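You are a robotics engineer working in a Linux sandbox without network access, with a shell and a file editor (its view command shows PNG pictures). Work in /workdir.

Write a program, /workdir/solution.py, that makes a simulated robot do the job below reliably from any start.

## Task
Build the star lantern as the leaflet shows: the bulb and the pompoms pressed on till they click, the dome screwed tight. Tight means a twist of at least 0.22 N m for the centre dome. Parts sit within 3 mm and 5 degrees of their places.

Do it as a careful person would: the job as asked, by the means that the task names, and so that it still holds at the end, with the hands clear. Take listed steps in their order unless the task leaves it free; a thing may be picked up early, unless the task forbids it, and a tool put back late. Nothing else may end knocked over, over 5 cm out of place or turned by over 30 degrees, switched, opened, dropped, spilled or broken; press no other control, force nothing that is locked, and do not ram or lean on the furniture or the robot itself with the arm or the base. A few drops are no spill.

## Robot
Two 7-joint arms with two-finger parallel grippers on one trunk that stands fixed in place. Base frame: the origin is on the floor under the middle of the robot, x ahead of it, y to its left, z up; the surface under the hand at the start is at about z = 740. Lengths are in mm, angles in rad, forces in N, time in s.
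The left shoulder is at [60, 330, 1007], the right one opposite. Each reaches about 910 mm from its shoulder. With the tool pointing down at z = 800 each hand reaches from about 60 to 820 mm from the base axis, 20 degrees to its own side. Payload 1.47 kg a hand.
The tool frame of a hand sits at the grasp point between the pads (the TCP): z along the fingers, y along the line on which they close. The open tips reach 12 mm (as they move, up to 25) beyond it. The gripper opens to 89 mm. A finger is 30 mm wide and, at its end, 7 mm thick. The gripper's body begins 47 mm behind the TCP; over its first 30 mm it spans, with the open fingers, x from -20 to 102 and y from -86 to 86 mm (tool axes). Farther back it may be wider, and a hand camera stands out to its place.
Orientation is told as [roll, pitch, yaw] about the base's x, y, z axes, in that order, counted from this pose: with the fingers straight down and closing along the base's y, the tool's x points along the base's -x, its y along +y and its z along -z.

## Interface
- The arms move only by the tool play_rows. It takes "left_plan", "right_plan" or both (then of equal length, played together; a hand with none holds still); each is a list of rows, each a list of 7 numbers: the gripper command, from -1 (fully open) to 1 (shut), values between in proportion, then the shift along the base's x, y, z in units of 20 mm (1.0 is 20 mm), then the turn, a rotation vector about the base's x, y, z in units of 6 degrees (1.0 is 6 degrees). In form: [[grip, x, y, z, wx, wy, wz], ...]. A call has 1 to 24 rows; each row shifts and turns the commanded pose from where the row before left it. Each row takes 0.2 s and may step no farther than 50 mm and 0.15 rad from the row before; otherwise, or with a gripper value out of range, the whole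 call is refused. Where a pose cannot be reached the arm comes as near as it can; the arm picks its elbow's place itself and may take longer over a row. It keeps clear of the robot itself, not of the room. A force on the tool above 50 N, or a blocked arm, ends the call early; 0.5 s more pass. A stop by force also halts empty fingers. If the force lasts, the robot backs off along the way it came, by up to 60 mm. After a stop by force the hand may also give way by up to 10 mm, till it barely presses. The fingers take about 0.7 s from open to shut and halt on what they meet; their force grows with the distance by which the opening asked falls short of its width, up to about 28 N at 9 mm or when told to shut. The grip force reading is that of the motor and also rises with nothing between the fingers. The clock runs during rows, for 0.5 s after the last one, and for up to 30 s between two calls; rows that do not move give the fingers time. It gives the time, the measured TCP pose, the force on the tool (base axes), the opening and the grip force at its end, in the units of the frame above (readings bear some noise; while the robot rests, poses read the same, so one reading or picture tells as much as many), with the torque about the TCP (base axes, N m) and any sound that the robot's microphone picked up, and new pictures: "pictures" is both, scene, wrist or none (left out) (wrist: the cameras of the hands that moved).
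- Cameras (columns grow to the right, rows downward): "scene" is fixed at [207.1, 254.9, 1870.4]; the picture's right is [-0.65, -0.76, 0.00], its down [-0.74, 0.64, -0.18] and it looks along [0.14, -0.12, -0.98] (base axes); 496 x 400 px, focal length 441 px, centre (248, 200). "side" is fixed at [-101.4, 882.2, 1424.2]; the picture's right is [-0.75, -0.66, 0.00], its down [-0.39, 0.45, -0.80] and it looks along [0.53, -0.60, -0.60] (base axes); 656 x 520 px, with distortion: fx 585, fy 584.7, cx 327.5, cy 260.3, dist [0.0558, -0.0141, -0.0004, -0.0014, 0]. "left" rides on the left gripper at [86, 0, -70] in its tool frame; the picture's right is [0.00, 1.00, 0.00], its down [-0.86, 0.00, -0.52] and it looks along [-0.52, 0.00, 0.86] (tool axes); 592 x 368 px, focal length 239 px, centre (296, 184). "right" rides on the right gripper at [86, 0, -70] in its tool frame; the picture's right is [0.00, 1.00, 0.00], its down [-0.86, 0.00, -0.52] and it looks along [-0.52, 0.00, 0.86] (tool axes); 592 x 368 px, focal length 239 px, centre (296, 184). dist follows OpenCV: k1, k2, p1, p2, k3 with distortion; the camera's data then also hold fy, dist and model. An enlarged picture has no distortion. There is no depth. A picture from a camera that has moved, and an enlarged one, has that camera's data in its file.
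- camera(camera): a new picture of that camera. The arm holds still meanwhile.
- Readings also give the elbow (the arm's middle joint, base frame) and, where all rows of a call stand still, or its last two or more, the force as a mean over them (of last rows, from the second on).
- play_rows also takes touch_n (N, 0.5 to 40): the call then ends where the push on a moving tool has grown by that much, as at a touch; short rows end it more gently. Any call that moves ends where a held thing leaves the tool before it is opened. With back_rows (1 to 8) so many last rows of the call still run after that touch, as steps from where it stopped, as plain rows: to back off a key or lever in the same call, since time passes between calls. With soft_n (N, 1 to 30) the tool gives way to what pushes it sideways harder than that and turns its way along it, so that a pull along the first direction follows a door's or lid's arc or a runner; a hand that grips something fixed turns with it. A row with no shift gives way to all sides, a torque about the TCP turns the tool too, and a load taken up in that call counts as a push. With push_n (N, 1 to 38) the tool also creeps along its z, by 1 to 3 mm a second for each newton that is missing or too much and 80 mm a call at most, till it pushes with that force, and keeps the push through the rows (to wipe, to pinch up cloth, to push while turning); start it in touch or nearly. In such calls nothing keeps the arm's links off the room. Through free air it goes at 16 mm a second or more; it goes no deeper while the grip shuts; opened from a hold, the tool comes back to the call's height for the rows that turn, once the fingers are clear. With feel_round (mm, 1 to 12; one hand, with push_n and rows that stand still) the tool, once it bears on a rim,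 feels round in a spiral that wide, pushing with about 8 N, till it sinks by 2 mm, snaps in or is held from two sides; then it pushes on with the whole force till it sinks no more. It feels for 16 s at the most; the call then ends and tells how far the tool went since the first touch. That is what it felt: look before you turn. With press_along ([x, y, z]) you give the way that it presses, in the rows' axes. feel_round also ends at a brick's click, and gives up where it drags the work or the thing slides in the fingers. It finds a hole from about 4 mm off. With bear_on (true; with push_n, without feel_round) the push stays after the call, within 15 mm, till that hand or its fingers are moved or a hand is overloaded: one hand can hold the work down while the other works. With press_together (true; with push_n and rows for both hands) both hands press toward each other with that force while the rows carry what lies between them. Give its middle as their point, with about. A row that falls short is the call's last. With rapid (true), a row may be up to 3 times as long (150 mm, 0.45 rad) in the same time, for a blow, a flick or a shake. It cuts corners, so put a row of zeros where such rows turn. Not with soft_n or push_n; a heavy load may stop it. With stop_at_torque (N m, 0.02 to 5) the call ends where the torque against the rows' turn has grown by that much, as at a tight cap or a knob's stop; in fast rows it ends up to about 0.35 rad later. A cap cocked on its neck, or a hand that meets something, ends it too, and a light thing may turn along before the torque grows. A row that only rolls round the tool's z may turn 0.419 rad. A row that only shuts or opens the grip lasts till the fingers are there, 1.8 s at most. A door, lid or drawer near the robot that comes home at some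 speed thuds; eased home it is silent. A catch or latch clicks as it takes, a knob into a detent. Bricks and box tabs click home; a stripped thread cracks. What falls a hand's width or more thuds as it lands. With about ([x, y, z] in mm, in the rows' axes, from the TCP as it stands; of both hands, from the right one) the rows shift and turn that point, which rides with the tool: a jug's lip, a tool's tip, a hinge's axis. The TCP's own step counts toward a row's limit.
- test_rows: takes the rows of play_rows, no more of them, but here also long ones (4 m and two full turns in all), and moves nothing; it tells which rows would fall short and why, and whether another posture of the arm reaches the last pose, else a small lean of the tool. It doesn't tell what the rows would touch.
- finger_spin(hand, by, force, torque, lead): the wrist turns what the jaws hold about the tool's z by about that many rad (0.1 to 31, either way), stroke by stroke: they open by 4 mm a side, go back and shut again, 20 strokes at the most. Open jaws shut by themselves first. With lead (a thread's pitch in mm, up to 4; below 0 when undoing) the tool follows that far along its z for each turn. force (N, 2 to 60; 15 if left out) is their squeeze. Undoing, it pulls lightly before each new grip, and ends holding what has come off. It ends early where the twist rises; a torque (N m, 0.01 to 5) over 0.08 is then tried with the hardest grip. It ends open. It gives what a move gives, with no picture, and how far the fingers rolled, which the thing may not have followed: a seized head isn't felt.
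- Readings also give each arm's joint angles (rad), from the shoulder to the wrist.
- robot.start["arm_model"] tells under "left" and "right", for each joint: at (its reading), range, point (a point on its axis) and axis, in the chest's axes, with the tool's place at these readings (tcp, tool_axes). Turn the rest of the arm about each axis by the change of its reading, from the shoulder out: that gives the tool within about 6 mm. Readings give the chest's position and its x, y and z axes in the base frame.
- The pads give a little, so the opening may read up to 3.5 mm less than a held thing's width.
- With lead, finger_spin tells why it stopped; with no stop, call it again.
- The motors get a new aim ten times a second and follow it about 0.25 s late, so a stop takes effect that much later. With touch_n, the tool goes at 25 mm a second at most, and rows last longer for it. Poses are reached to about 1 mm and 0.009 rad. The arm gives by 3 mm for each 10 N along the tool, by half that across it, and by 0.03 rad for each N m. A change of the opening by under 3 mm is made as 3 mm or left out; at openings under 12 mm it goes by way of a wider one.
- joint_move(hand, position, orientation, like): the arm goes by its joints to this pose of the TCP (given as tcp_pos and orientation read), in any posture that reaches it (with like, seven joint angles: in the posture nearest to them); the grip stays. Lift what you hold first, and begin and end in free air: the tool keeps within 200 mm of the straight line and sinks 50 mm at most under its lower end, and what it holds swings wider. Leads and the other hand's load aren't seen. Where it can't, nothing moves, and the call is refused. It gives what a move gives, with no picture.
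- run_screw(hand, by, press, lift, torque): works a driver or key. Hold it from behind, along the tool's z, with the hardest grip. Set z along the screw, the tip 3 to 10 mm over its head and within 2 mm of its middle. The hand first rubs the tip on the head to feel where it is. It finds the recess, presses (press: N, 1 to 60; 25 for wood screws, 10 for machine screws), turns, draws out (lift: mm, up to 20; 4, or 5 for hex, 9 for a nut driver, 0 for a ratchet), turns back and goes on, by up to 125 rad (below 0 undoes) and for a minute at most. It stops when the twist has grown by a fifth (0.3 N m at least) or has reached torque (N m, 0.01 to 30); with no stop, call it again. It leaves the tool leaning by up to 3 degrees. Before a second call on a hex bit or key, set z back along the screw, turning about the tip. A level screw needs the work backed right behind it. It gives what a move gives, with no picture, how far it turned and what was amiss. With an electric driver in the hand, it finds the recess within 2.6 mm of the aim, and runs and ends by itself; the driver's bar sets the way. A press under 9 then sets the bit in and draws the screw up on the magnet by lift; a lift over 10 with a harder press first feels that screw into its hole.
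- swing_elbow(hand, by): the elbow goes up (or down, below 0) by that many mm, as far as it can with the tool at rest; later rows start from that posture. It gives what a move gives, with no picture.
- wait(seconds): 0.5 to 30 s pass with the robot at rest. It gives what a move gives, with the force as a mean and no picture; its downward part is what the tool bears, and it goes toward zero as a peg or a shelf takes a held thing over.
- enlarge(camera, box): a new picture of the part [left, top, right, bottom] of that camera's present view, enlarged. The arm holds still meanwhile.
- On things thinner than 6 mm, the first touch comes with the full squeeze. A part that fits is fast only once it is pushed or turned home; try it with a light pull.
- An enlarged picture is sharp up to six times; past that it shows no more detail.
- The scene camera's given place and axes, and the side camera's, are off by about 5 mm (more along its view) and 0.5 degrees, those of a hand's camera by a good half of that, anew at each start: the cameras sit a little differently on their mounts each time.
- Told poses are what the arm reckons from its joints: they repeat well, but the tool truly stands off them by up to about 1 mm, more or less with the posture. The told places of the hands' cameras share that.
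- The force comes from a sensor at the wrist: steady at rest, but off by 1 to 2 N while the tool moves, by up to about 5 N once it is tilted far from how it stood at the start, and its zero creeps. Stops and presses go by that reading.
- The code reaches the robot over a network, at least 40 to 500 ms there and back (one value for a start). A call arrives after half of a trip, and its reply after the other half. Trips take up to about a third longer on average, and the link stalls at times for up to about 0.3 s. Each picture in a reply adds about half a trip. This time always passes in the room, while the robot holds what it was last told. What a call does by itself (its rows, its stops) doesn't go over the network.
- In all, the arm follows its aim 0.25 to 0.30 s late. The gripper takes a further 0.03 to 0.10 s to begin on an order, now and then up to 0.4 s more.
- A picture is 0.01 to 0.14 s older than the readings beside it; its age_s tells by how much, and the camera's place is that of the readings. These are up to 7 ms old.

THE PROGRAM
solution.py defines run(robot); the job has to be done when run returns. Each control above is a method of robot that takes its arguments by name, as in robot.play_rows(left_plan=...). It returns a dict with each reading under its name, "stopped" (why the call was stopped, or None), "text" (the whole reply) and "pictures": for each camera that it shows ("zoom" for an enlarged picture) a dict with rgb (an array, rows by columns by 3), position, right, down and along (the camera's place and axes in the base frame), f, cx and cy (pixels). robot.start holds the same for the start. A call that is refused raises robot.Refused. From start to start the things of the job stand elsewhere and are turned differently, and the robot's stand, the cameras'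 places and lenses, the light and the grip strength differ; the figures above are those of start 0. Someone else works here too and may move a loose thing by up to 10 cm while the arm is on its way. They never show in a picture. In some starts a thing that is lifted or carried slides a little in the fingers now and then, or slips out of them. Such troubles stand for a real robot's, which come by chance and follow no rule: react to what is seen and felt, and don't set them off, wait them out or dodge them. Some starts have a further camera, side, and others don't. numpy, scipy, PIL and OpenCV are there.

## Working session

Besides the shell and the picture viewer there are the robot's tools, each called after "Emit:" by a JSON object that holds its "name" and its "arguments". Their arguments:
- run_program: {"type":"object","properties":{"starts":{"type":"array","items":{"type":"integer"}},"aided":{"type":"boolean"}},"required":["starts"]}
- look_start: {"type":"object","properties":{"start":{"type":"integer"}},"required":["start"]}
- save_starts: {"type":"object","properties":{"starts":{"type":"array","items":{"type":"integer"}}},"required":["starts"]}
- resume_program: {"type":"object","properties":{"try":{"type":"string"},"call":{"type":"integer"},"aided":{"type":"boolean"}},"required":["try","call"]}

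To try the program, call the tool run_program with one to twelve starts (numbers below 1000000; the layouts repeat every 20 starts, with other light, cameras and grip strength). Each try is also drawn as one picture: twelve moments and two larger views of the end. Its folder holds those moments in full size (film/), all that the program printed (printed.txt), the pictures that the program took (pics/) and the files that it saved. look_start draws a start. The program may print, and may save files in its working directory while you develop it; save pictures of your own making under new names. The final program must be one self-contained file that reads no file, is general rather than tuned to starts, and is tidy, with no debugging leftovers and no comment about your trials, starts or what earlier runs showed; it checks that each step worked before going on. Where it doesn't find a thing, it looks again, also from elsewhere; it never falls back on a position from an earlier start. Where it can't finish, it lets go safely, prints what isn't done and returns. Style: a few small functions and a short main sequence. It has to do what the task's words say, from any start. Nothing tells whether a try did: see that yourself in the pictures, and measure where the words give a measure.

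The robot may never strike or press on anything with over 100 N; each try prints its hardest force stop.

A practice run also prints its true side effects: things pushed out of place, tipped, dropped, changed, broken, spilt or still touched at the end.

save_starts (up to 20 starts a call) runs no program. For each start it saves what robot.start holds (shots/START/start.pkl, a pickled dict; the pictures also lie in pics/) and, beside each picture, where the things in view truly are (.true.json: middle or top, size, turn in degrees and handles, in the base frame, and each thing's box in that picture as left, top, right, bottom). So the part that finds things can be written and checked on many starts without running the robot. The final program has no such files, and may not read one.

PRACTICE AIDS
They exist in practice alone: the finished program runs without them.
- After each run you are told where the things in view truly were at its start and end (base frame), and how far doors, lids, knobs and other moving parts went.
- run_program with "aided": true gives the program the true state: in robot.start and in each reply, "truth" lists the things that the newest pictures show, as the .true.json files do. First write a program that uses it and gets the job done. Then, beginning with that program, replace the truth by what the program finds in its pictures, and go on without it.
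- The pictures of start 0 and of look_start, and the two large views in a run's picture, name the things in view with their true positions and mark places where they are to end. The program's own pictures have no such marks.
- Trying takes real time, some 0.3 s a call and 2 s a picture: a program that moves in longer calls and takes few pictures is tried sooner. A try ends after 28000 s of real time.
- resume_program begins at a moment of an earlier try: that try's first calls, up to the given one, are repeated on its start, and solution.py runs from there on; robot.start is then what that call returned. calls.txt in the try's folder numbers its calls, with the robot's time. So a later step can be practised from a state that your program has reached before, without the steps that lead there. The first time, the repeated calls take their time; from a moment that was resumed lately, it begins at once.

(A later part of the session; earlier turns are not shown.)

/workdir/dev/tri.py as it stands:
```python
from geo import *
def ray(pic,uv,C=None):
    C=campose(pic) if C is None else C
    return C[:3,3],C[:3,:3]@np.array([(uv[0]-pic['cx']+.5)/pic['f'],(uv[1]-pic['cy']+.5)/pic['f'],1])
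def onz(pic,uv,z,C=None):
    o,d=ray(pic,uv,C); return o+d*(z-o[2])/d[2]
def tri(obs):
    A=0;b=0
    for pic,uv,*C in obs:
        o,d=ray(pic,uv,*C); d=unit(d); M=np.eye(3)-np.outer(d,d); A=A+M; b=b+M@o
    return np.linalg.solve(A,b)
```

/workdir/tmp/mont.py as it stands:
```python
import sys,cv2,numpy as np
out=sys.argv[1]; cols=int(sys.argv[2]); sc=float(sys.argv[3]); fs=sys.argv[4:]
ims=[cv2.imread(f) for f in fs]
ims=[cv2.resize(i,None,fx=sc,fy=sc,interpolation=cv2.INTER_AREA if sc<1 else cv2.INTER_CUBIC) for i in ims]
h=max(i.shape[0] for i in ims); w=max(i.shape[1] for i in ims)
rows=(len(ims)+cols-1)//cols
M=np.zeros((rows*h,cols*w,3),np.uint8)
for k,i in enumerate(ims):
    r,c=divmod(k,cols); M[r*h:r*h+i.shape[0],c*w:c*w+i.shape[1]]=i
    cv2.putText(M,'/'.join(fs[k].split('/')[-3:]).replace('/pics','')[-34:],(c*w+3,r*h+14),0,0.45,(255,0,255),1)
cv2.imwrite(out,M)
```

View /workdir/tmp/m2.png

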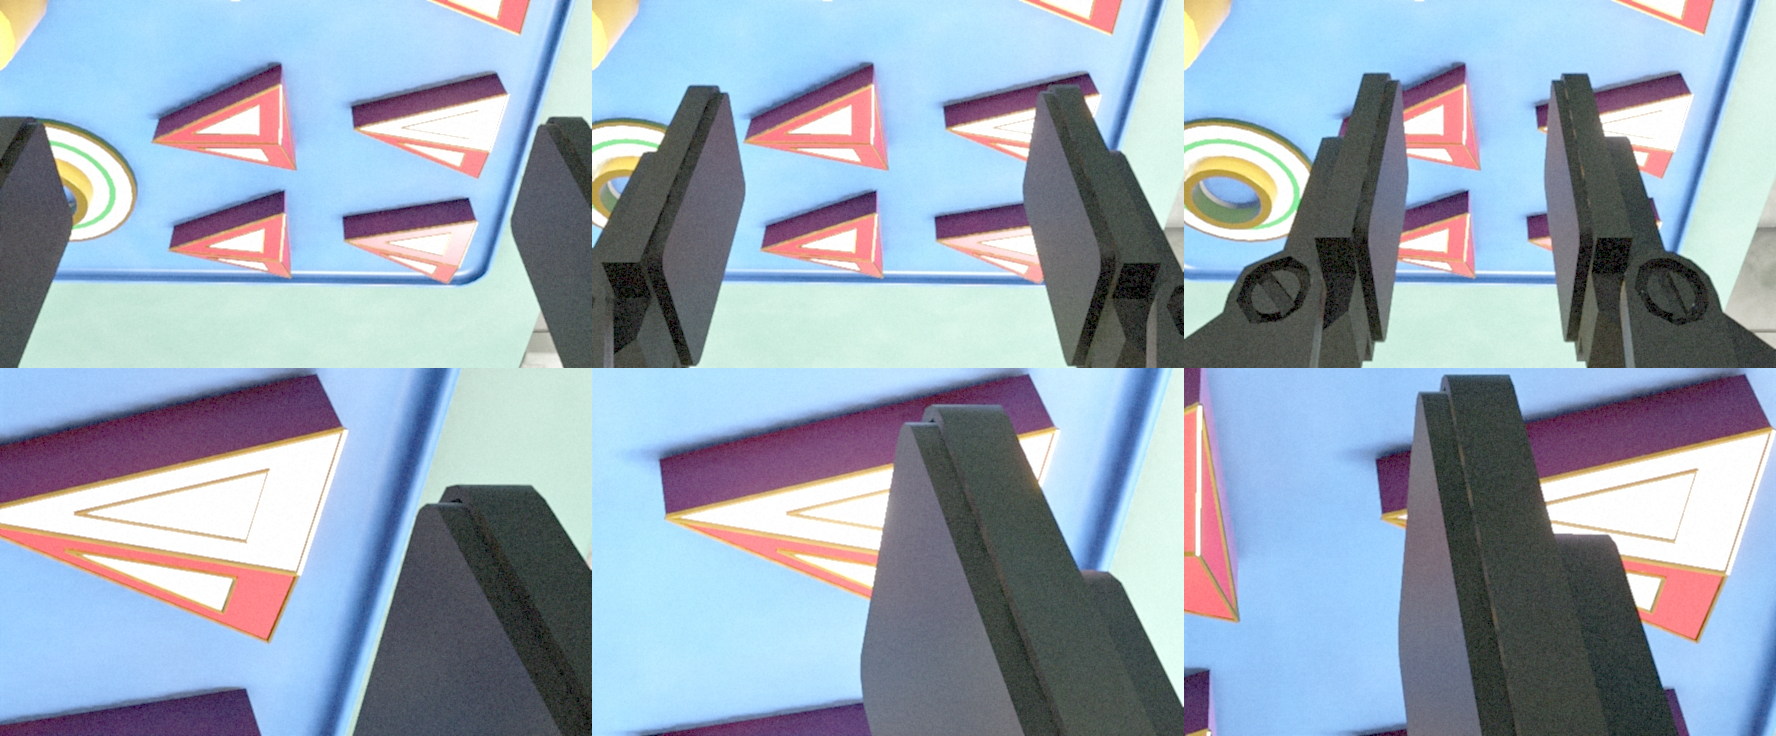

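View /workdir/tmp/m.png

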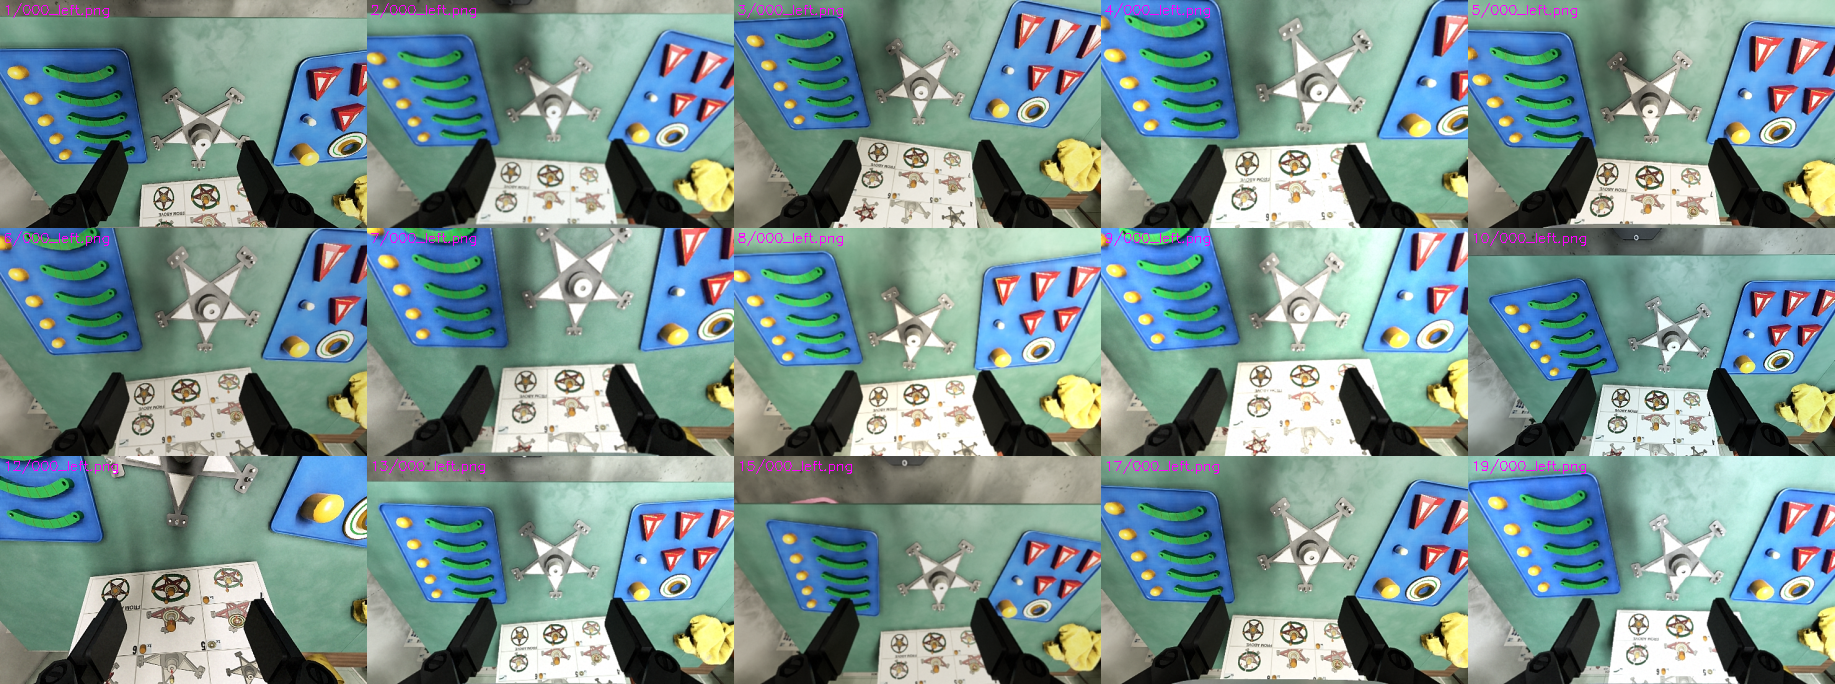

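```bash
cd /workdir && ls . tmp dev runs && cat tmp/lib0.py && cat dev/geo.py
```

```text
.:
dev
pics
runs
shots
solution.py
start0
tmp

dev:
ba.py
ba1.py
ba2.py
geo.py
tri.py

runs:
002_start0
003_start0
004_start0
005_start0
006_start0
007_start0
008_start0
009_start0
010_start1
010_start2
010_start3
010_start4
010_start5
010_start6
011_start3
011_start5
012_start0

tmp:
lib0.py
m.png
m2.png
mont.py
summ.py
import numpy as np, cv2, pickle
from scipy.spatial.transform import Rotation as Rot
R0=np.diag([-1.,1,-1])
class Arm:
    def __init__(s,robot,side):
        s.r=robot; s.side=side; s.g=-1.; s.take(robot.start); s.p=s.pos.copy(); s.R=s.rot.copy()
    def take(s,o):
        s.o=o; s.pos=np.array(o[s.side+'_tcp_pos']); s.rot=Rot.from_euler('xyz',o[s.side+'_orientation']).as_matrix()@R0
    def go(s,p=None,R=None,g=None,step=45,astep=0.14,hold=0,**kw):
        p=s.p if p is None else np.array(p,float); R=s.R if R is None else R
        if g is not None: s.g=g
        d=p-s.p; w=Rot.from_matrix(R@s.R.T).as_rotvec()
        n=max(1,int(np.ceil(max(np.linalg.norm(d)/step,np.linalg.norm(w)/astep))))
        rows=[[s.g,*(d/n/20),*(w/n/np.radians(6))]]*n+[[s.g,0,0,0,0,0,0]]*hold
        rows=[[float(x) for x in r] for r in rows]
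        while rows:
            o=s.r.play_rows(**{s.side+'_plan':rows[:24]},**kw); rows=rows[24:]
        s.take(o); s.p=p; s.R=R
        if o['stopped']: s.p=s.pos.copy(); s.R=s.rot.copy()
        return o
def ori(yaw=0,pitch=0,roll=0):
    return Rot.from_euler('xyz',np.radians([roll,pitch,yaw])).as_matrix()@R0
def save(name,pic):
    cv2.imwrite(name+'.png',pic['rgb'][:,:,::-1]); pickle.dump(pic,open(name+'.pkl','wb'))
def proj(pic,P):
    d=np.asarray(P,float)-pic['position']; z=d@pic['along']
    return np.stack([pic['cx']+pic['f']*(d@pic['right'])/z,pic['cy']+pic['f']*(d@pic['down'])/z],-1)
def zoom(robot,cam,pic,P,half,name):
    u,v=proj(pic,P); H,W=pic['rgb'].shape[:2]
    hx=half; hy=half*H/W
    u=np.clip(u,hx,W-hx); v=np.clip(v,hy,H-hy)
    o=robot.enlarge(camera=cam,box=[float(u-hx),float(v-hy),float(u+hx),float(v+hy)])
    save(name,o['pictures']['zoom']); return o['pictures']['zoom']
def campose(target,dist,yaw,elev):
    # tool pose so that camera looks at target; elev: angle below horizon; yaw: heading
    R=ori(yaw,(elev-58.86))
    al=R@np.array([-0.5171,0,0.8559]); c=np.array(target)-al*dist
    return c-R@np.array([86,0,-70]),R
def tip(w): return 12+np.sqrt(55**2-(w/2-8.9)**2)-42.04
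def G(w): return float(np.clip(1-2*w/89.,-1,1))
def rep(A,tag):
    o=A.o; s=A.side
    std=('time_s','left_','right_','chest','left joints','right joints')
    print(tag,'t',o['time_s'],'pos',A.pos,'err',np.round(A.pos-A.p,1),np.round(np.degrees(Rot.from_matrix(A.rot@A.R.T).as_rotvec()),2),'F',o[s+'_force'],'T',o[s+'_torque'],'w',o[s+'_width'],'g',o[s+'_grasp_force'],'|',str(o["stopped"])[:70],"|",[l for l in o['text'].split('\n') if not l.startswith(std+("stopped",))])
def settle(A,p,R,n=2):
    A.go(p,R)
    for i in range(n):
        A.p=A.pos.copy(); A.R=A.rot.copy(); A.go(p,R)
def snap(A,name,half=80,P=None):
    pic=A.r.camera(camera=A.side)['pictures'][A.side] if 0 else None
    u,v=296,235
    o=A.r.enlarge(camera=A.side,box=[u-half,v-half*368/592,u+half,v+half*368/592]); save(name,o['pictures']['zoom'])
def side(robot,name,P,half=60,cam='side'):
    if cam not in CAM: CAM[cam]=robot.camera(camera=cam)['pictures'][cam]
    zoom(robot,cam,CAM[cam],P,half,name)
CAM={}
import numpy as np, cv2, pickle
from scipy.spatial import ConvexHull
from scipy.spatial.transform import Rotation as Rot
def unit(v): return v/np.maximum(np.linalg.norm(v,axis=-1,keepdims=True),1e-9)
def pose(x=0,y=0,z=0,yaw=0,rv=None):
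    T=np.eye(4); T[:3,:3]=Rot.from_rotvec([0,0,yaw] if rv is None else rv).as_matrix(); T[:3,3]=x,y,z; return T
def at(T,P): return np.asarray(P,float)@T[:3,:3].T+T[:3,3]
def circle(r,z,c=(0,0),n=24):
    a=np.arange(n)*2*np.pi/n
    return np.c_[c[0]+r*np.cos(a),c[1]+r*np.sin(a),np.full(n,z)]
def flat(xy,z): return np.c_[xy,np.full(len(xy),z)]
def loft(rings,solid=True,spacing=2.0,foot=False,sharp=0.85):
    """edge samples: P,T,n1,n2,sharp,len"""
    V=np.array(rings,float); W=np.roll(V,-1,1)
    F=unit(np.cross(W[1:]-V[:-1],V[1:]-W[:-1]))
    up=np.tile([0,0,1.],(1,V.shape[1],1))
    A=np.r_[V.reshape(-1,3),V[:-1].reshape(-1,3)]; B=np.r_[W.reshape(-1,3),V[1:].reshape(-1,3)]
    N1=np.r_[np.r_[-up,F].reshape(-1,3),F.reshape(-1,3)]; N2=np.r_[np.r_[F,up].reshape(-1,3),np.roll(F,1,1).reshape(-1,3)]
    L=np.linalg.norm(B-A,axis=1); n=np.ceil(L/spacing-0.013).astype(int)
    if not foot: n[:V.shape[1]]=0
    i=np.repeat(np.arange(len(A)),n); t=(np.arange(len(i))-np.repeat(np.cumsum(n)-n,n)+.5)/n[i]
    E=np.c_[A[i]+t[:,None]*(B-A)[i],unit(B-A)[i],N1[i],N2[i],(N1*N2).sum(1)[i]<sharp,L[i]/n[i]]
    return E,([V.reshape(-1,3)] if solid else [])
def lathe(prof,c=(0,0),n=24,**kw): return loft([circle(r,z,c,n) for r,z in prof],**kw)
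def line(ring): return loft([ring-[0,0,.01],ring],False)
def moved(part,T):
    E,S=part; E=E.copy(); E[:,:3]=at(T,E[:,:3])
    for k in (3,6,9): E[:,k:k+3]=E[:,k:k+3]@T[:3,:3].T
    return E,[at(T,s) for s in S]
def join(parts): return np.vstack([p[0] for p in parts]),[s for p in parts for s in p[1]]
def planes(s):
    e=ConvexHull(s).equations; _,i=np.unique(np.round(e,3),axis=0,return_index=True); return e[i]
def visible(E,solids,eye):
    v=eye-E[:,:3]; a=(v*E[:,6:9]).sum(1); b=(v*E[:,9:12]).sum(1)
    idx=np.flatnonzero((a*b<0)|((E[:,12]>0)&(a>0)&(b>0)))
    P=E[idx,:3]; D=unit(eye-P); ok=np.ones(len(P),bool)
    for s in solids:
        pl=planes(s); d=P@pl[:,:3].T+pl[:,3]+0.25; k=D@pl[:,:3].T
        t=-d/np.where(abs(k)<1e-9,1e-9,k)
        ok&=~(np.where(k<0,t,0).max(1).clip(0)<np.where(k>=0,t,1e9).min(1))
    return idx[ok]
def campose(pic):
    T=np.eye(4); R=np.c_[pic['right'],pic['down'],pic['along']]; T[:3,:3]=Rot.from_matrix(R).as_matrix(); T[:3,3]=pic['position']; return T
def project(pic,C,P):
    q=(P-C[:3,3])@C[:3,:3]; return q[:,:2]/q[:,2:]*pic['f']+[pic['cx']-.5,pic['cy']-.5]
def prep(pic):
    if 'img' not in pic: pic['img']=cv2.GaussianBlur(np.sqrt(pic['rgb'].astype(np.float32)+8),(0,0),0.8)
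    return pic['img']
def profiles(pic,uv,nrm,offs):
    img=prep(pic); tan=nrm[:,::-1]*[1,-1]; acc=0
    for s in (-1.5,0,1.5):
        g=(uv+s*tan)[:,None]+offs[None,:,None]*nrm[:,None]
        acc=acc+cv2.remap(img,g.astype(np.float32),None,cv2.INTER_LINEAR,borderMode=cv2.BORDER_REPLICATE)/3
    return np.linalg.norm(np.gradient(acc,offs,axis=1),axis=2)
def match(pic,C,E,rng_mm):
    uv=project(pic,C,E[:,:3]); t=project(pic,C,E[:,:3]+.1*E[:,3:6])-uv; nrm=unit(t)[:,::-1]*[1,-1]
    H,W=pic['rgb'].shape[:2]; sc=pic['f']/np.median((E[:,:3]-C[:3,3])@C[:3,2])
    r=max(2.5,rng_mm*sc); offs=np.arange(-np.ceil(r*2),np.ceil(r*2)+1)/2
    G=profiles(pic,uv,nrm,offs)
    pk=np.zeros_like(G,bool); pk[:,1:-1]=(G[:,1:-1]>=G[:,:-2])&(G[:,1:-1]>G[:,2:])
    S=np.where(pk,G/(G+.4)*np.exp(-.5*(offs/r*1.5)**2),0); j=S.argmax(1).clip(1,len(offs)-2); i=np.arange(len(E))
    a,b,c=G[i,j-1],G[i,j],G[i,j+1]; d=offs[j]+.25*(a-c)/np.minimum(a-2*b+c,-1e-6)
    w=np.where((S.max(1)>0)&(b>.12),b*b/(b*b+.3**2),0)*(uv[:,0]>3)&0 if False else np.where((S.max(1)>0)&(b>.12),b*b/(b*b+.3**2),0)
    w=w*((uv[:,0]>3)&(uv[:,0]<W-4)&(uv[:,1]>3)&(uv[:,1]<H-4))*E[:,13]*np.linalg.norm(t,axis=1)*10/sc/2
    return uv+np.where(w>0,d,0)[:,None]*nrm,nrm,w,sc
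def overlay(pic,C,E,k=2,col=(255,0,255)):
    im=cv2.resize(pic['rgb'][:,:,::-1],None,fx=k,fy=k,interpolation=cv2.INTER_CUBIC)
    for u,v in (project(pic,C,E[:,:3])+.5)*k-.5:
        if abs(u)<5000 and abs(v)<5000: cv2.circle(im,(int(round(u*16)),int(round(v*16))),18,col,-1,cv2.LINE_AA,4)
    return im
def load(n): return pickle.load(open(n+'.pkl','rb'))
```

```bash
cd /workdir && cat dev/ba.py dev/ba1.py dev/ba2.py && cat solution.py | tail -40
```

```text
from tri import *
import glob,os,json
np.set_printoptions(precision=2,suppress=True,linewidth=160)
def dpose(v): return pose(*v[:3],rv=np.array(v[3:6])/100)
def coarse(pic,C,E,rng=6,step=.5):
    uv=project(pic,C,E[:,:3]); t=project(pic,C,E[:,:3]+.1*E[:,3:6])-uv; nrm=unit(t)[:,::-1]*[1,-1]
    H,W=pic['rgb'].shape[:2]; ok=(uv[:,0]>3)&(uv[:,0]<W-4)&(uv[:,1]>3)&(uv[:,1]<H-4); uv,nrm,E=uv[ok],nrm[ok],E[ok]
    J=np.stack([((project(pic,C,E[:,:3]+C[:3,k])-uv)*nrm).sum(1) for k in (0,1)],1)
    r=int(abs(J).sum(1).max()*rng)+2; offs=np.arange(-r,r+1.); G=profiles(pic,uv,nrm,offs); G=G/(G+.5)
    g=np.arange(-rng,rng+.01,step); D=np.stack(np.meshgrid(g,g),-1).reshape(-1,2)
    S=G[np.arange(len(E)),np.rint(D@J.T).astype(int)+r]@E[:,13]
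    return -D[S.argmax()]
def bundle(build,p0,pics,X0,fix=None,free_cam=True,sched=(1.5,1,1,.7,.7,.5,.5),fixed=(),view_sd=.5,freeX=(0,1,5),do_coarse=True,psd=3,extra=lambda:[]):
    names=[k for k in p0 if k not in fixed]; n=len(names); nv=len(pics)
    x=np.r_[[p0[k] for k in names],np.zeros(6),np.zeros(6) if fix is None else fix,np.zeros(6*nv)]; x0=x.copy()
    sd=np.r_[np.full(n,psd),[30 if i in freeX else 1e-4 for i in range(6)],[3,3,3,.5,.5,.5] if free_cam else [1e-4]*6,np.tile([view_sd]*3+[view_sd/5]*3,nv)]
    def model(x):
        p=dict(p0); p.update(zip(names,x[:n])); return moved(build(p),X0@dpose(x[n:n+6]))
    def cam(x,i): return campose(pics[i])@dpose(x[n+6:n+12])@dpose(x[n+12+6*i:n+18+6*i])
    E,S=model(x)
    vis=[visible(E,S,cam(x,i)[:3,3]) for i in range(nv)]
    if do_coarse:
        for i in range(nv): x[n+12+6*i:n+14+6*i]=coarse(pics[i],cam(x,i),E[vis[i]])
    for it,r in enumerate(sched):
        E,S=model(x); vis=[visible(E,S,cam(x,i)[:3,3]) for i in range(nv)]
        M=[match(pics[i],cam(x,i),E[vis[i]],r) for i in range(nv)]
        def res(x,E): return np.concatenate([((project(pics[i],cam(x,i),E[vis[i],:3])-M[i][0])*M[i][1]).sum(1)/M[i][3] for i in range(nv)])
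        r0=res(x,E); J=np.zeros((len(r0),len(x)))
        for k in range(len(x)):
            for h in (1e-4,-1e-4):
                y=x.copy(); y[k]+=h; E2=model(y)[0] if k<n+6 else E
                if len(E2)==len(E): J[:,k]=(res(y,E2)-r0)/h; break
        w0=np.concatenate([m[2] for m in M]); dx=np.zeros(len(x))
        for _ in range(6):
            e=r0+J@dx; w=w0/(1+(e/(r*.4))**2)/.3**2
            Hs=(J*w[:,None]).T@J+np.diag(1/sd**2); dx=-np.linalg.solve(Hs,J.T@(w*r0)+(x-x0)/sd**2)
        x=x+dx
    print('med res',np.median(abs(e[w0>.3])))
    print({k:round(float(v),2) for k,v in zip(names,x[:n])}); X=X0@dpose(x[n:n+6]); print('pose',X[:3,3],np.degrees(Rot.from_matrix(X[:3,:3]).as_rotvec())); print('cam',x[n+6:n+12]); print(x[n+12:].reshape(-1,6))
    E,S=model(x)
    return [overlay(pics[i],cam(x,i),E[visible(E,S,cam(x,i)[:3,3])]) for i in range(nv)],x[n+6:n+12]
def sheet(ims,name='../tmp/m.png',cols=2,sc=.75):
    ims=[cv2.resize(i,None,fx=sc,fy=sc,interpolation=cv2.INTER_AREA) for i in ims]
    while len(ims)%cols: ims.append(ims[0]*0)
    cv2.imwrite(name,np.vstack([np.hstack(ims[i:i+cols]) for i in range(0,len(ims),cols)]))
def polar(r,a): return [r*np.cos(np.radians(a)),r*np.sin(np.radians(a))]
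def inset_tri(x0,x1,hw,d):
    a=np.arctan2(hw,x1-x0); x0+=d; x1-=d/np.sin(a); h=(x1-x0)*np.tan(a)
    return np.array([[x0,h],[x0,-h],[x1,0]])
def frame(p):
    h=p['h']; c=p['pc']
    pad=np.array([np.add(polar(c,a+90*q),[(p['p1']-c) if q in(0,3) else (p['p0']+c),(p['pw']-c)*(1 if q<2 else -1)]) for q in range(4) for a in (0,30,60,90)])
    star=np.array([polar(p['ro'] if k%2==0 else p['ri'],36*k) for k in range(10)])
    b=lambda d,z: flat(inset_tri(p['b0'],p['b1'],p['bw'],d),z)
    arm=join([loft([flat(pad,0),flat(pad,h)],foot=True),loft([b(0,h),b(0,p['bh']-p['bv']),b(p['bc'],p['bh'])],sharp=.95),
        lathe([(p['mr'],h),(p['mr'],p['mh'])],(p['R'],0),16),lathe([(p['sr'],p['mh']),(p['sr'],p['sh']-p['sc']),(p['sr']-p['sc'],p['sh'])],(p['R'],0),16)]+
        [lathe([(p['pr'],h),(p['pr'],p['ph']-p['sc']),(p['pr']-p['sc'],p['ph'])],(p['px'],s*p['py']),16) for s in(1,-1)])
    return join([loft([flat(star,0),flat(star,h)],False,foot=True),lathe([(p['hr'],h),(p['hr'],p['hh'])],n=32),lathe([(p['nr'],p['hh']),(p['nr'],p['nh']-p['nc']),(p['nr']-p['nc'],p['nh'])],n=32),line(circle(p['so'],p['nh']))]+[moved(arm,pose(yaw=k*2*np.pi/5)) for k in range(5)])
if __name__=='__main__':
    D='../runs/004_start0/'
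    ns=[f'f{y}_{e}_z0' for y in (10,90,180,270) for e in (90,60)]+['pad_a_z0','pad_b_z0','pad_c_z0','pad_d_z0','pad_d_z1','pad_e_z0','pad_e_z1','pad_e_z2']
    pics=[load(D+n) for n in ns]+[load('../runs/003_start0/frame_side_z60')]
    p0=dict(h=5,pc=4,p0=112,p1=137,pw=22,ro=124,ri=52,b0=45.5,b1=105,bw=24.5,bh=11,bv=1.5,bc=1.5,mr=4,mh=21,R=124,sr=3,sh=30,sc=1,pr=2.8,ph=20,px=123.2,py=14.3,hr=25,hh=33,nr=17,nh=56,nc=1,so=5)
    ims,fix=bundle(frame,p0,pics,pose(490.5,225,740,np.radians(1)),sched=(2,2,1.5,1.5,1,1,.7,.7,.5,.5),freeX=(0,1,2,5))
    sheet([ims[i] for i in (1,8,11,14,15,16)])
from ba import *
def frame(p):
    h=p['h']; c=p['pc']
    pad=np.array([np.add(polar(c,a+90*q),[(p['p1']-c) if q in(0,3) else (p['p0']+c),(p['pw']-c)*(1 if q<2 else -1)]) for q in range(4) for a in (0,30,60,90)])
    sides=np.array([[p['ri']*np.cos(np.pi/5),-p['ri']*np.sin(np.pi/5)],[112.5,-p['sw']],[112.5,p['sw']],[p['ri']*np.cos(np.pi/5),p['ri']*np.sin(np.pi/5)]])
    E,S=line(flat(sides,h)); E=E[abs(E[:,3])>.5]
    b=lambda d,z: flat(inset_tri(p['b0'],p['b1'],p['bw'],d),z)
    arm=join([(E,S),loft([flat(pad,0),flat(pad,h)],sharp=.7),loft([b(0,h),b(0,p['bh']-p['bv']),b(p['bc'],p['bh'])],sharp=.95),
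        lathe([(p['mr'],h),(p['mr'],p['mh'])],(p['R'],0),16),lathe([(p['sr'],p['mh']),(p['sr'],p['sh'])],(p['R'],0),16)]+
        [lathe([(p['pr'],h),(p['pr'],p['ph'])],(p['px'],s*p['py']),16) for s in(1,-1)])
    return join([lathe([(p['hr'],h),(p['hr'],p['hh'])],n=32),lathe([(p['nr'],p['hh']),(p['nr'],p['nh'])],n=32),line(circle(p['so'],p['nh']))]+[moved(arm,pose(yaw=k*2*np.pi/5)) for k in range(5)])
D='../runs/004_start0/'
ns=[f'f{y}_{e}_z0' for y in (10,90,180,270) for e in (90,60)]+['pad_a_z0','pad_b_z0','pad_c_z0','pad_d_z0','pad_d_z1','pad_e_z0','pad_e_z1','pad_e_z2']
pics=[load(D+n) for n in ns]+[load('../runs/003_start0/frame_side_z60')]
p0=dict(h=5,pc=4,p0=113,p1=137,pw=22.1,sw=5,ri=51.3,b0=44,b1=104,bw=24.2,bh=13,bv=3,bc=1.5,mr=4,mh=21,R=125,sr=2.9,sh=29,pr=2.8,ph=18,px=124.2,py=14.2,hr=27,hh=31.5,nr=18.2,nh=55,so=5)
ims,fix=bundle(frame,p0,pics,pose(492.2,225.1,740,np.radians(1)),fix=[1.1,1,4.5,.63,-.16,0],sched=(1,.7,.7,.7,.5,.5,.5,.4,.4),freeX=(0,1,2,5),psd=.5,fixed=('h',))
from ba import *
FX=[1.11,.95,5.0,.6,-.17,-.02]
def L(*ns): return [load('../runs/00'+n[0]+'_start0/'+n[1:]) for n in ns]
def point(p):
    t=np.array([[0,p['w']],[0,-p['w']],[p['l'],0]])
    return loft([flat(t,0),flat(t,p['h']),flat(t*1e-3+[p['px'],0],p['ph'])],sharp=.97,foot=True)
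def halo(p):
    return join([lathe([(p['r'],0),(p['r'],p['h'])],n=48),lathe([(p['cr'],p['h']),(p['cr'],p['ch'])],n=32,foot=True)]+[line(circle(p[k],p['h'],n=48)) for k in('r1','r2','r3')]+[line(circle(p['ir'],p['ch'],n=32))])
def dome(p):
    return lathe([(p['r'],0),(p['r'],p['h']),(p['r']*.85,p['h1']),(p['r']*.5,p['h2']),(.1,p['h3'])],foot=True,sharp=.8)
def pom(p):
    return lathe([(p['r0'],0),(p['r0'],p['h0']),(p['r1'],p['h0']+.5),(p['r2'],14),(p['r3'],18),(p['r4'],21.5),(4,p['h5']),(.1,24)],foot=True,sharp=.6)
def bulb(p):
    return lathe([(p['r'],p['z0']),(p['r'],p['z1']),(p['r'],p['z2']),(p['r3'],p['z2']+3.5),(p['r4'],p['z2']+6.5),(.1,p['z5'])],foot=True,sharp=.6)
def bulb2(p): return join([bulb(p),line(circle(p['r']+.05,p['z1'])),lathe([(p['hr'],0),(p['hr'],p['hh'])],foot=True)])
def arc(p):
    A=np.arcsin(p['c']/p['R']); x0=p['R']*np.cos(A); a=np.linspace(-A,A,9)
    o=np.r_[np.c_[np.cos(a),np.sin(a)]*(p['R']+p['w'])-[x0,0],np.c_[np.cos(a),np.sin(a)][::-1]*(p['R']-p['w'])-[x0,0]]
    E,S=loft([flat(o,0),flat(o,p['h'])],False); E=E[np.hypot(E[:,0],abs(E[:,1])-p['c'])>10]
    return join([(E,S)]+[q for s in(1,-1) for q in (lathe([(p['er'],0),(p['er'],p['eh'])],(0,s*p['c'])),line(circle(p['hr'],p['eh'],(0,s*p['c']),16)))])
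out=[]
kw=dict(fix=FX,free_cam=False,sched=(1.5,1.2,1,1,.7,.7,.5,.5),psd=1.5,view_sd=.3)
ims,_=bundle(point,dict(w=28,l=69.3,h=17,px=4.3,ph=26),L('3pt_top_z90','3pt_side_z80','4bulb_a_z1'),pose(423.3,528.3,744,np.radians(7)),**kw); out+=ims[1:2]
ims,_=bundle(halo,dict(r=48,h=4.5,cr=24.3,ch=14,r1=45.5,r2=36.8,r3=33,ir=18.8),L('3halo_top_z110','3halo_side_z80','4bulb_a_z3'),pose(558.3,584,744),freeX=(0,1),**kw); out+=ims[1:2]
ims,_=bundle(dome,dict(r=23,h=39,h1=43,h2=47.5,h3=49),L('3dome_top_z90','3dome_side_z80','4bulb_a_z2'),pose(556.3,458.8,744),freeX=(0,1),**kw); out+=ims[2:3]
ims,_=bundle(bulb2,dict(r=8.5,z0=10,z1=21,z2=27,r3=7.5,r4=5,z5=35.5,hr=12,hh=9),L('3bulb_side_z50','4bulb_a_z0','4bulb_b_z0'),pose(442.8,442.6,744),freeX=(0,1),**kw); out+=ims[1:2]
kw.update(fix=None,free_cam=True)
ims,fx=bundle(arc,dict(R=125,c=61.5,w=8.5,h=15.5,er=8.2,eh=16,hr=3.3),L('3arc_top_z110','3arc_side_z90','4pom_a_z1'),pose(466,-49.3,744,np.radians(-4.7)),**kw); out+=ims[1:2]
kw.update(fix=fx,free_cam=False)
ims,_=bundle(pom,dict(r0=12.3,h0=10,r1=12.4,r2=12.3,r3=10.8,r4=7.5,h5=23.4),L('3pom_top_z50','3pom_side_z50','4pom_a_z0'),pose(465,-178,744),freeX=(0,1),**kw); out+=ims[2:3]
sheet(out,cols=3,sc=.55)
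    cv2.imwrite(name+'.png',pic['rgb'][:,:,::-1]); pickle.dump(pic,open(name+'.pkl','wb'))
def proj(pic,P):
    d=np.asarray(P,float)-pic['position']; z=d@pic['along']
    return np.stack([pic['cx']+pic['f']*(d@pic['right'])/z,pic['cy']+pic['f']*(d@pic['down'])/z],-1)
def zoom(robot,cam,pic,P,half,name):
    u,v=proj(pic,P); H,W=pic['rgb'].shape[:2]
    hx=half; hy=half*H/W
    u=np.clip(u,hx,W-hx); v=np.clip(v,hy,H-hy)
    o=robot.enlarge(camera=cam,box=[float(u-hx),float(v-hy),float(u+hx),float(v+hy)])
    save(name,o['pictures']['zoom']); return o['pictures']['zoom']
def campose(target,dist,yaw,elev):
    # tool pose so that camera looks at target; elev: angle below horizon; yaw: heading
    R=ori(yaw,(elev-58.86))
    al=R@np.array([-0.5171,0,0.8559]); c=np.array(target)-al*dist
    return c-R@np.array([86,0,-70]),R
def tip(w): return 12+np.sqrt(55**2-(w/2-8.9)**2)-42.04
def G(w): return float(np.clip(1-2*w/89.,-1,1))
def rep(A,tag):
    o=A.o; s=A.side
    std=('time_s','left_','right_','chest','left joints','right joints')
    print(tag,'t',o['time_s'],'pos',A.pos,'err',np.round(A.pos-A.p,1),np.round(np.degrees(Rot.from_matrix(A.rot@A.R.T).as_rotvec()),2),'F',o[s+'_force'],'T',o[s+'_torque'],'w',o[s+'_width'],'g',o[s+'_grasp_force'],'|',str(o["stopped"])[:70],"|",[l for l in o['text'].split('\n') if not l.startswith(std+("stopped",))])
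def settle(A,p,R,n=2):
    A.go(p,R)
    for i in range(n):
        A.p=A.pos.copy(); A.R=A.rot.copy(); A.go(p,R)
def snap(A,name,half=80,P=None):
    pic=A.r.camera(camera=A.side)['pictures'][A.side] if 0 else None
    u,v=296,235
    o=A.r.enlarge(camera=A.side,box=[u-half,v-half*368/592,u+half,v+half*368/592]); save(name,o['pictures']['zoom'])
def side(robot,name,P,half=60,cam='side'):
    if cam not in CAM: CAM[cam]=robot.camera(camera=cam)['pictures'][cam]
    zoom(robot,cam,CAM[cam],P,half,name)
CAM={}
def run(robot):
    L=Arm(robot,'left')
    L.go([420,420,900],ori(90))
    for w in (89,60,30):
        L.go(g=G(w),hold=2); rep(L,'w')
        for k,b in enumerate(([170,180,422,337],[296+w*.7-30,210,296+w*.7+70,272])):
            o=robot.enlarge(camera='left',box=b); p=o['pictures']['zoom']; p['tcp']=L.pos; p['rot']=L.rot; p['w']=L.o['left_width']; save(f'g{w}_{k}',p)
```

```bash
cd /workdir && ls runs/012_start0 runs/012_start0/pics && cat runs/012_start0/printed.txt && python3 tmp/mont.py tmp/m.png 2 1.3 runs/012_start0/g89_0.png runs/012_start0/g89_1.png runs/012_start0/g60_0.png runs/012_start0/g60_1.png runs/012_start0/g30_0.png runs/012_start0/g30_1.png
```

```text
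runs/012_start0:
calls.txt
film
film.png
g30_0.pkl
g30_0.png
g30_1.pkl
g30_1.png
g60_0.pkl
g60_0.png
g60_1.pkl
g60_1.png
g89_0.pkl
g89_0.png
g89_1.pkl
g89_1.png
pics
printed.txt
solution.py

runs/012_start0/pics:
000_left.json
000_left.png
000_right.json
000_right.png
000_scene.json
000_scene.png
000_side.json
000_side.png
003_zoom.json
003_zoom.png
004_zoom.json
004_zoom.png
007_zoom.json
007_zoom.png
008_zoom.json
008_zoom.png
010_zoom.json
010_zoom.png
011_zoom.json
011_zoom.png
w t 4.3 pos [419.6 419.8 900.1] err [-0.4 -0.2  0.1] [ 0.23 -0.11 -0.1 ] F [0.0, -0.2, -0.1] T [0.02, 0.0, 0.0] w 88.8 g 0.2 | None | []
w t 6.3 pos [419.6 419.8 900.1] err [-0.4 -0.2  0.1] [ 0.23 -0.11 -0.1 ] F [-0.1, -0.2, -0.1] T [0.02, 0.0, 0.0] w 60.0 g 0.0 | None | []
w t 8.3 pos [419.6 419.8 900.1] err [-0.4 -0.2  0.1] [ 0.23 -0.11 -0.1 ] F [0.2, -0.2, -0.3] T [0.03, 0.03, 0.0] w 30.1 g 0.0 | None | []
```

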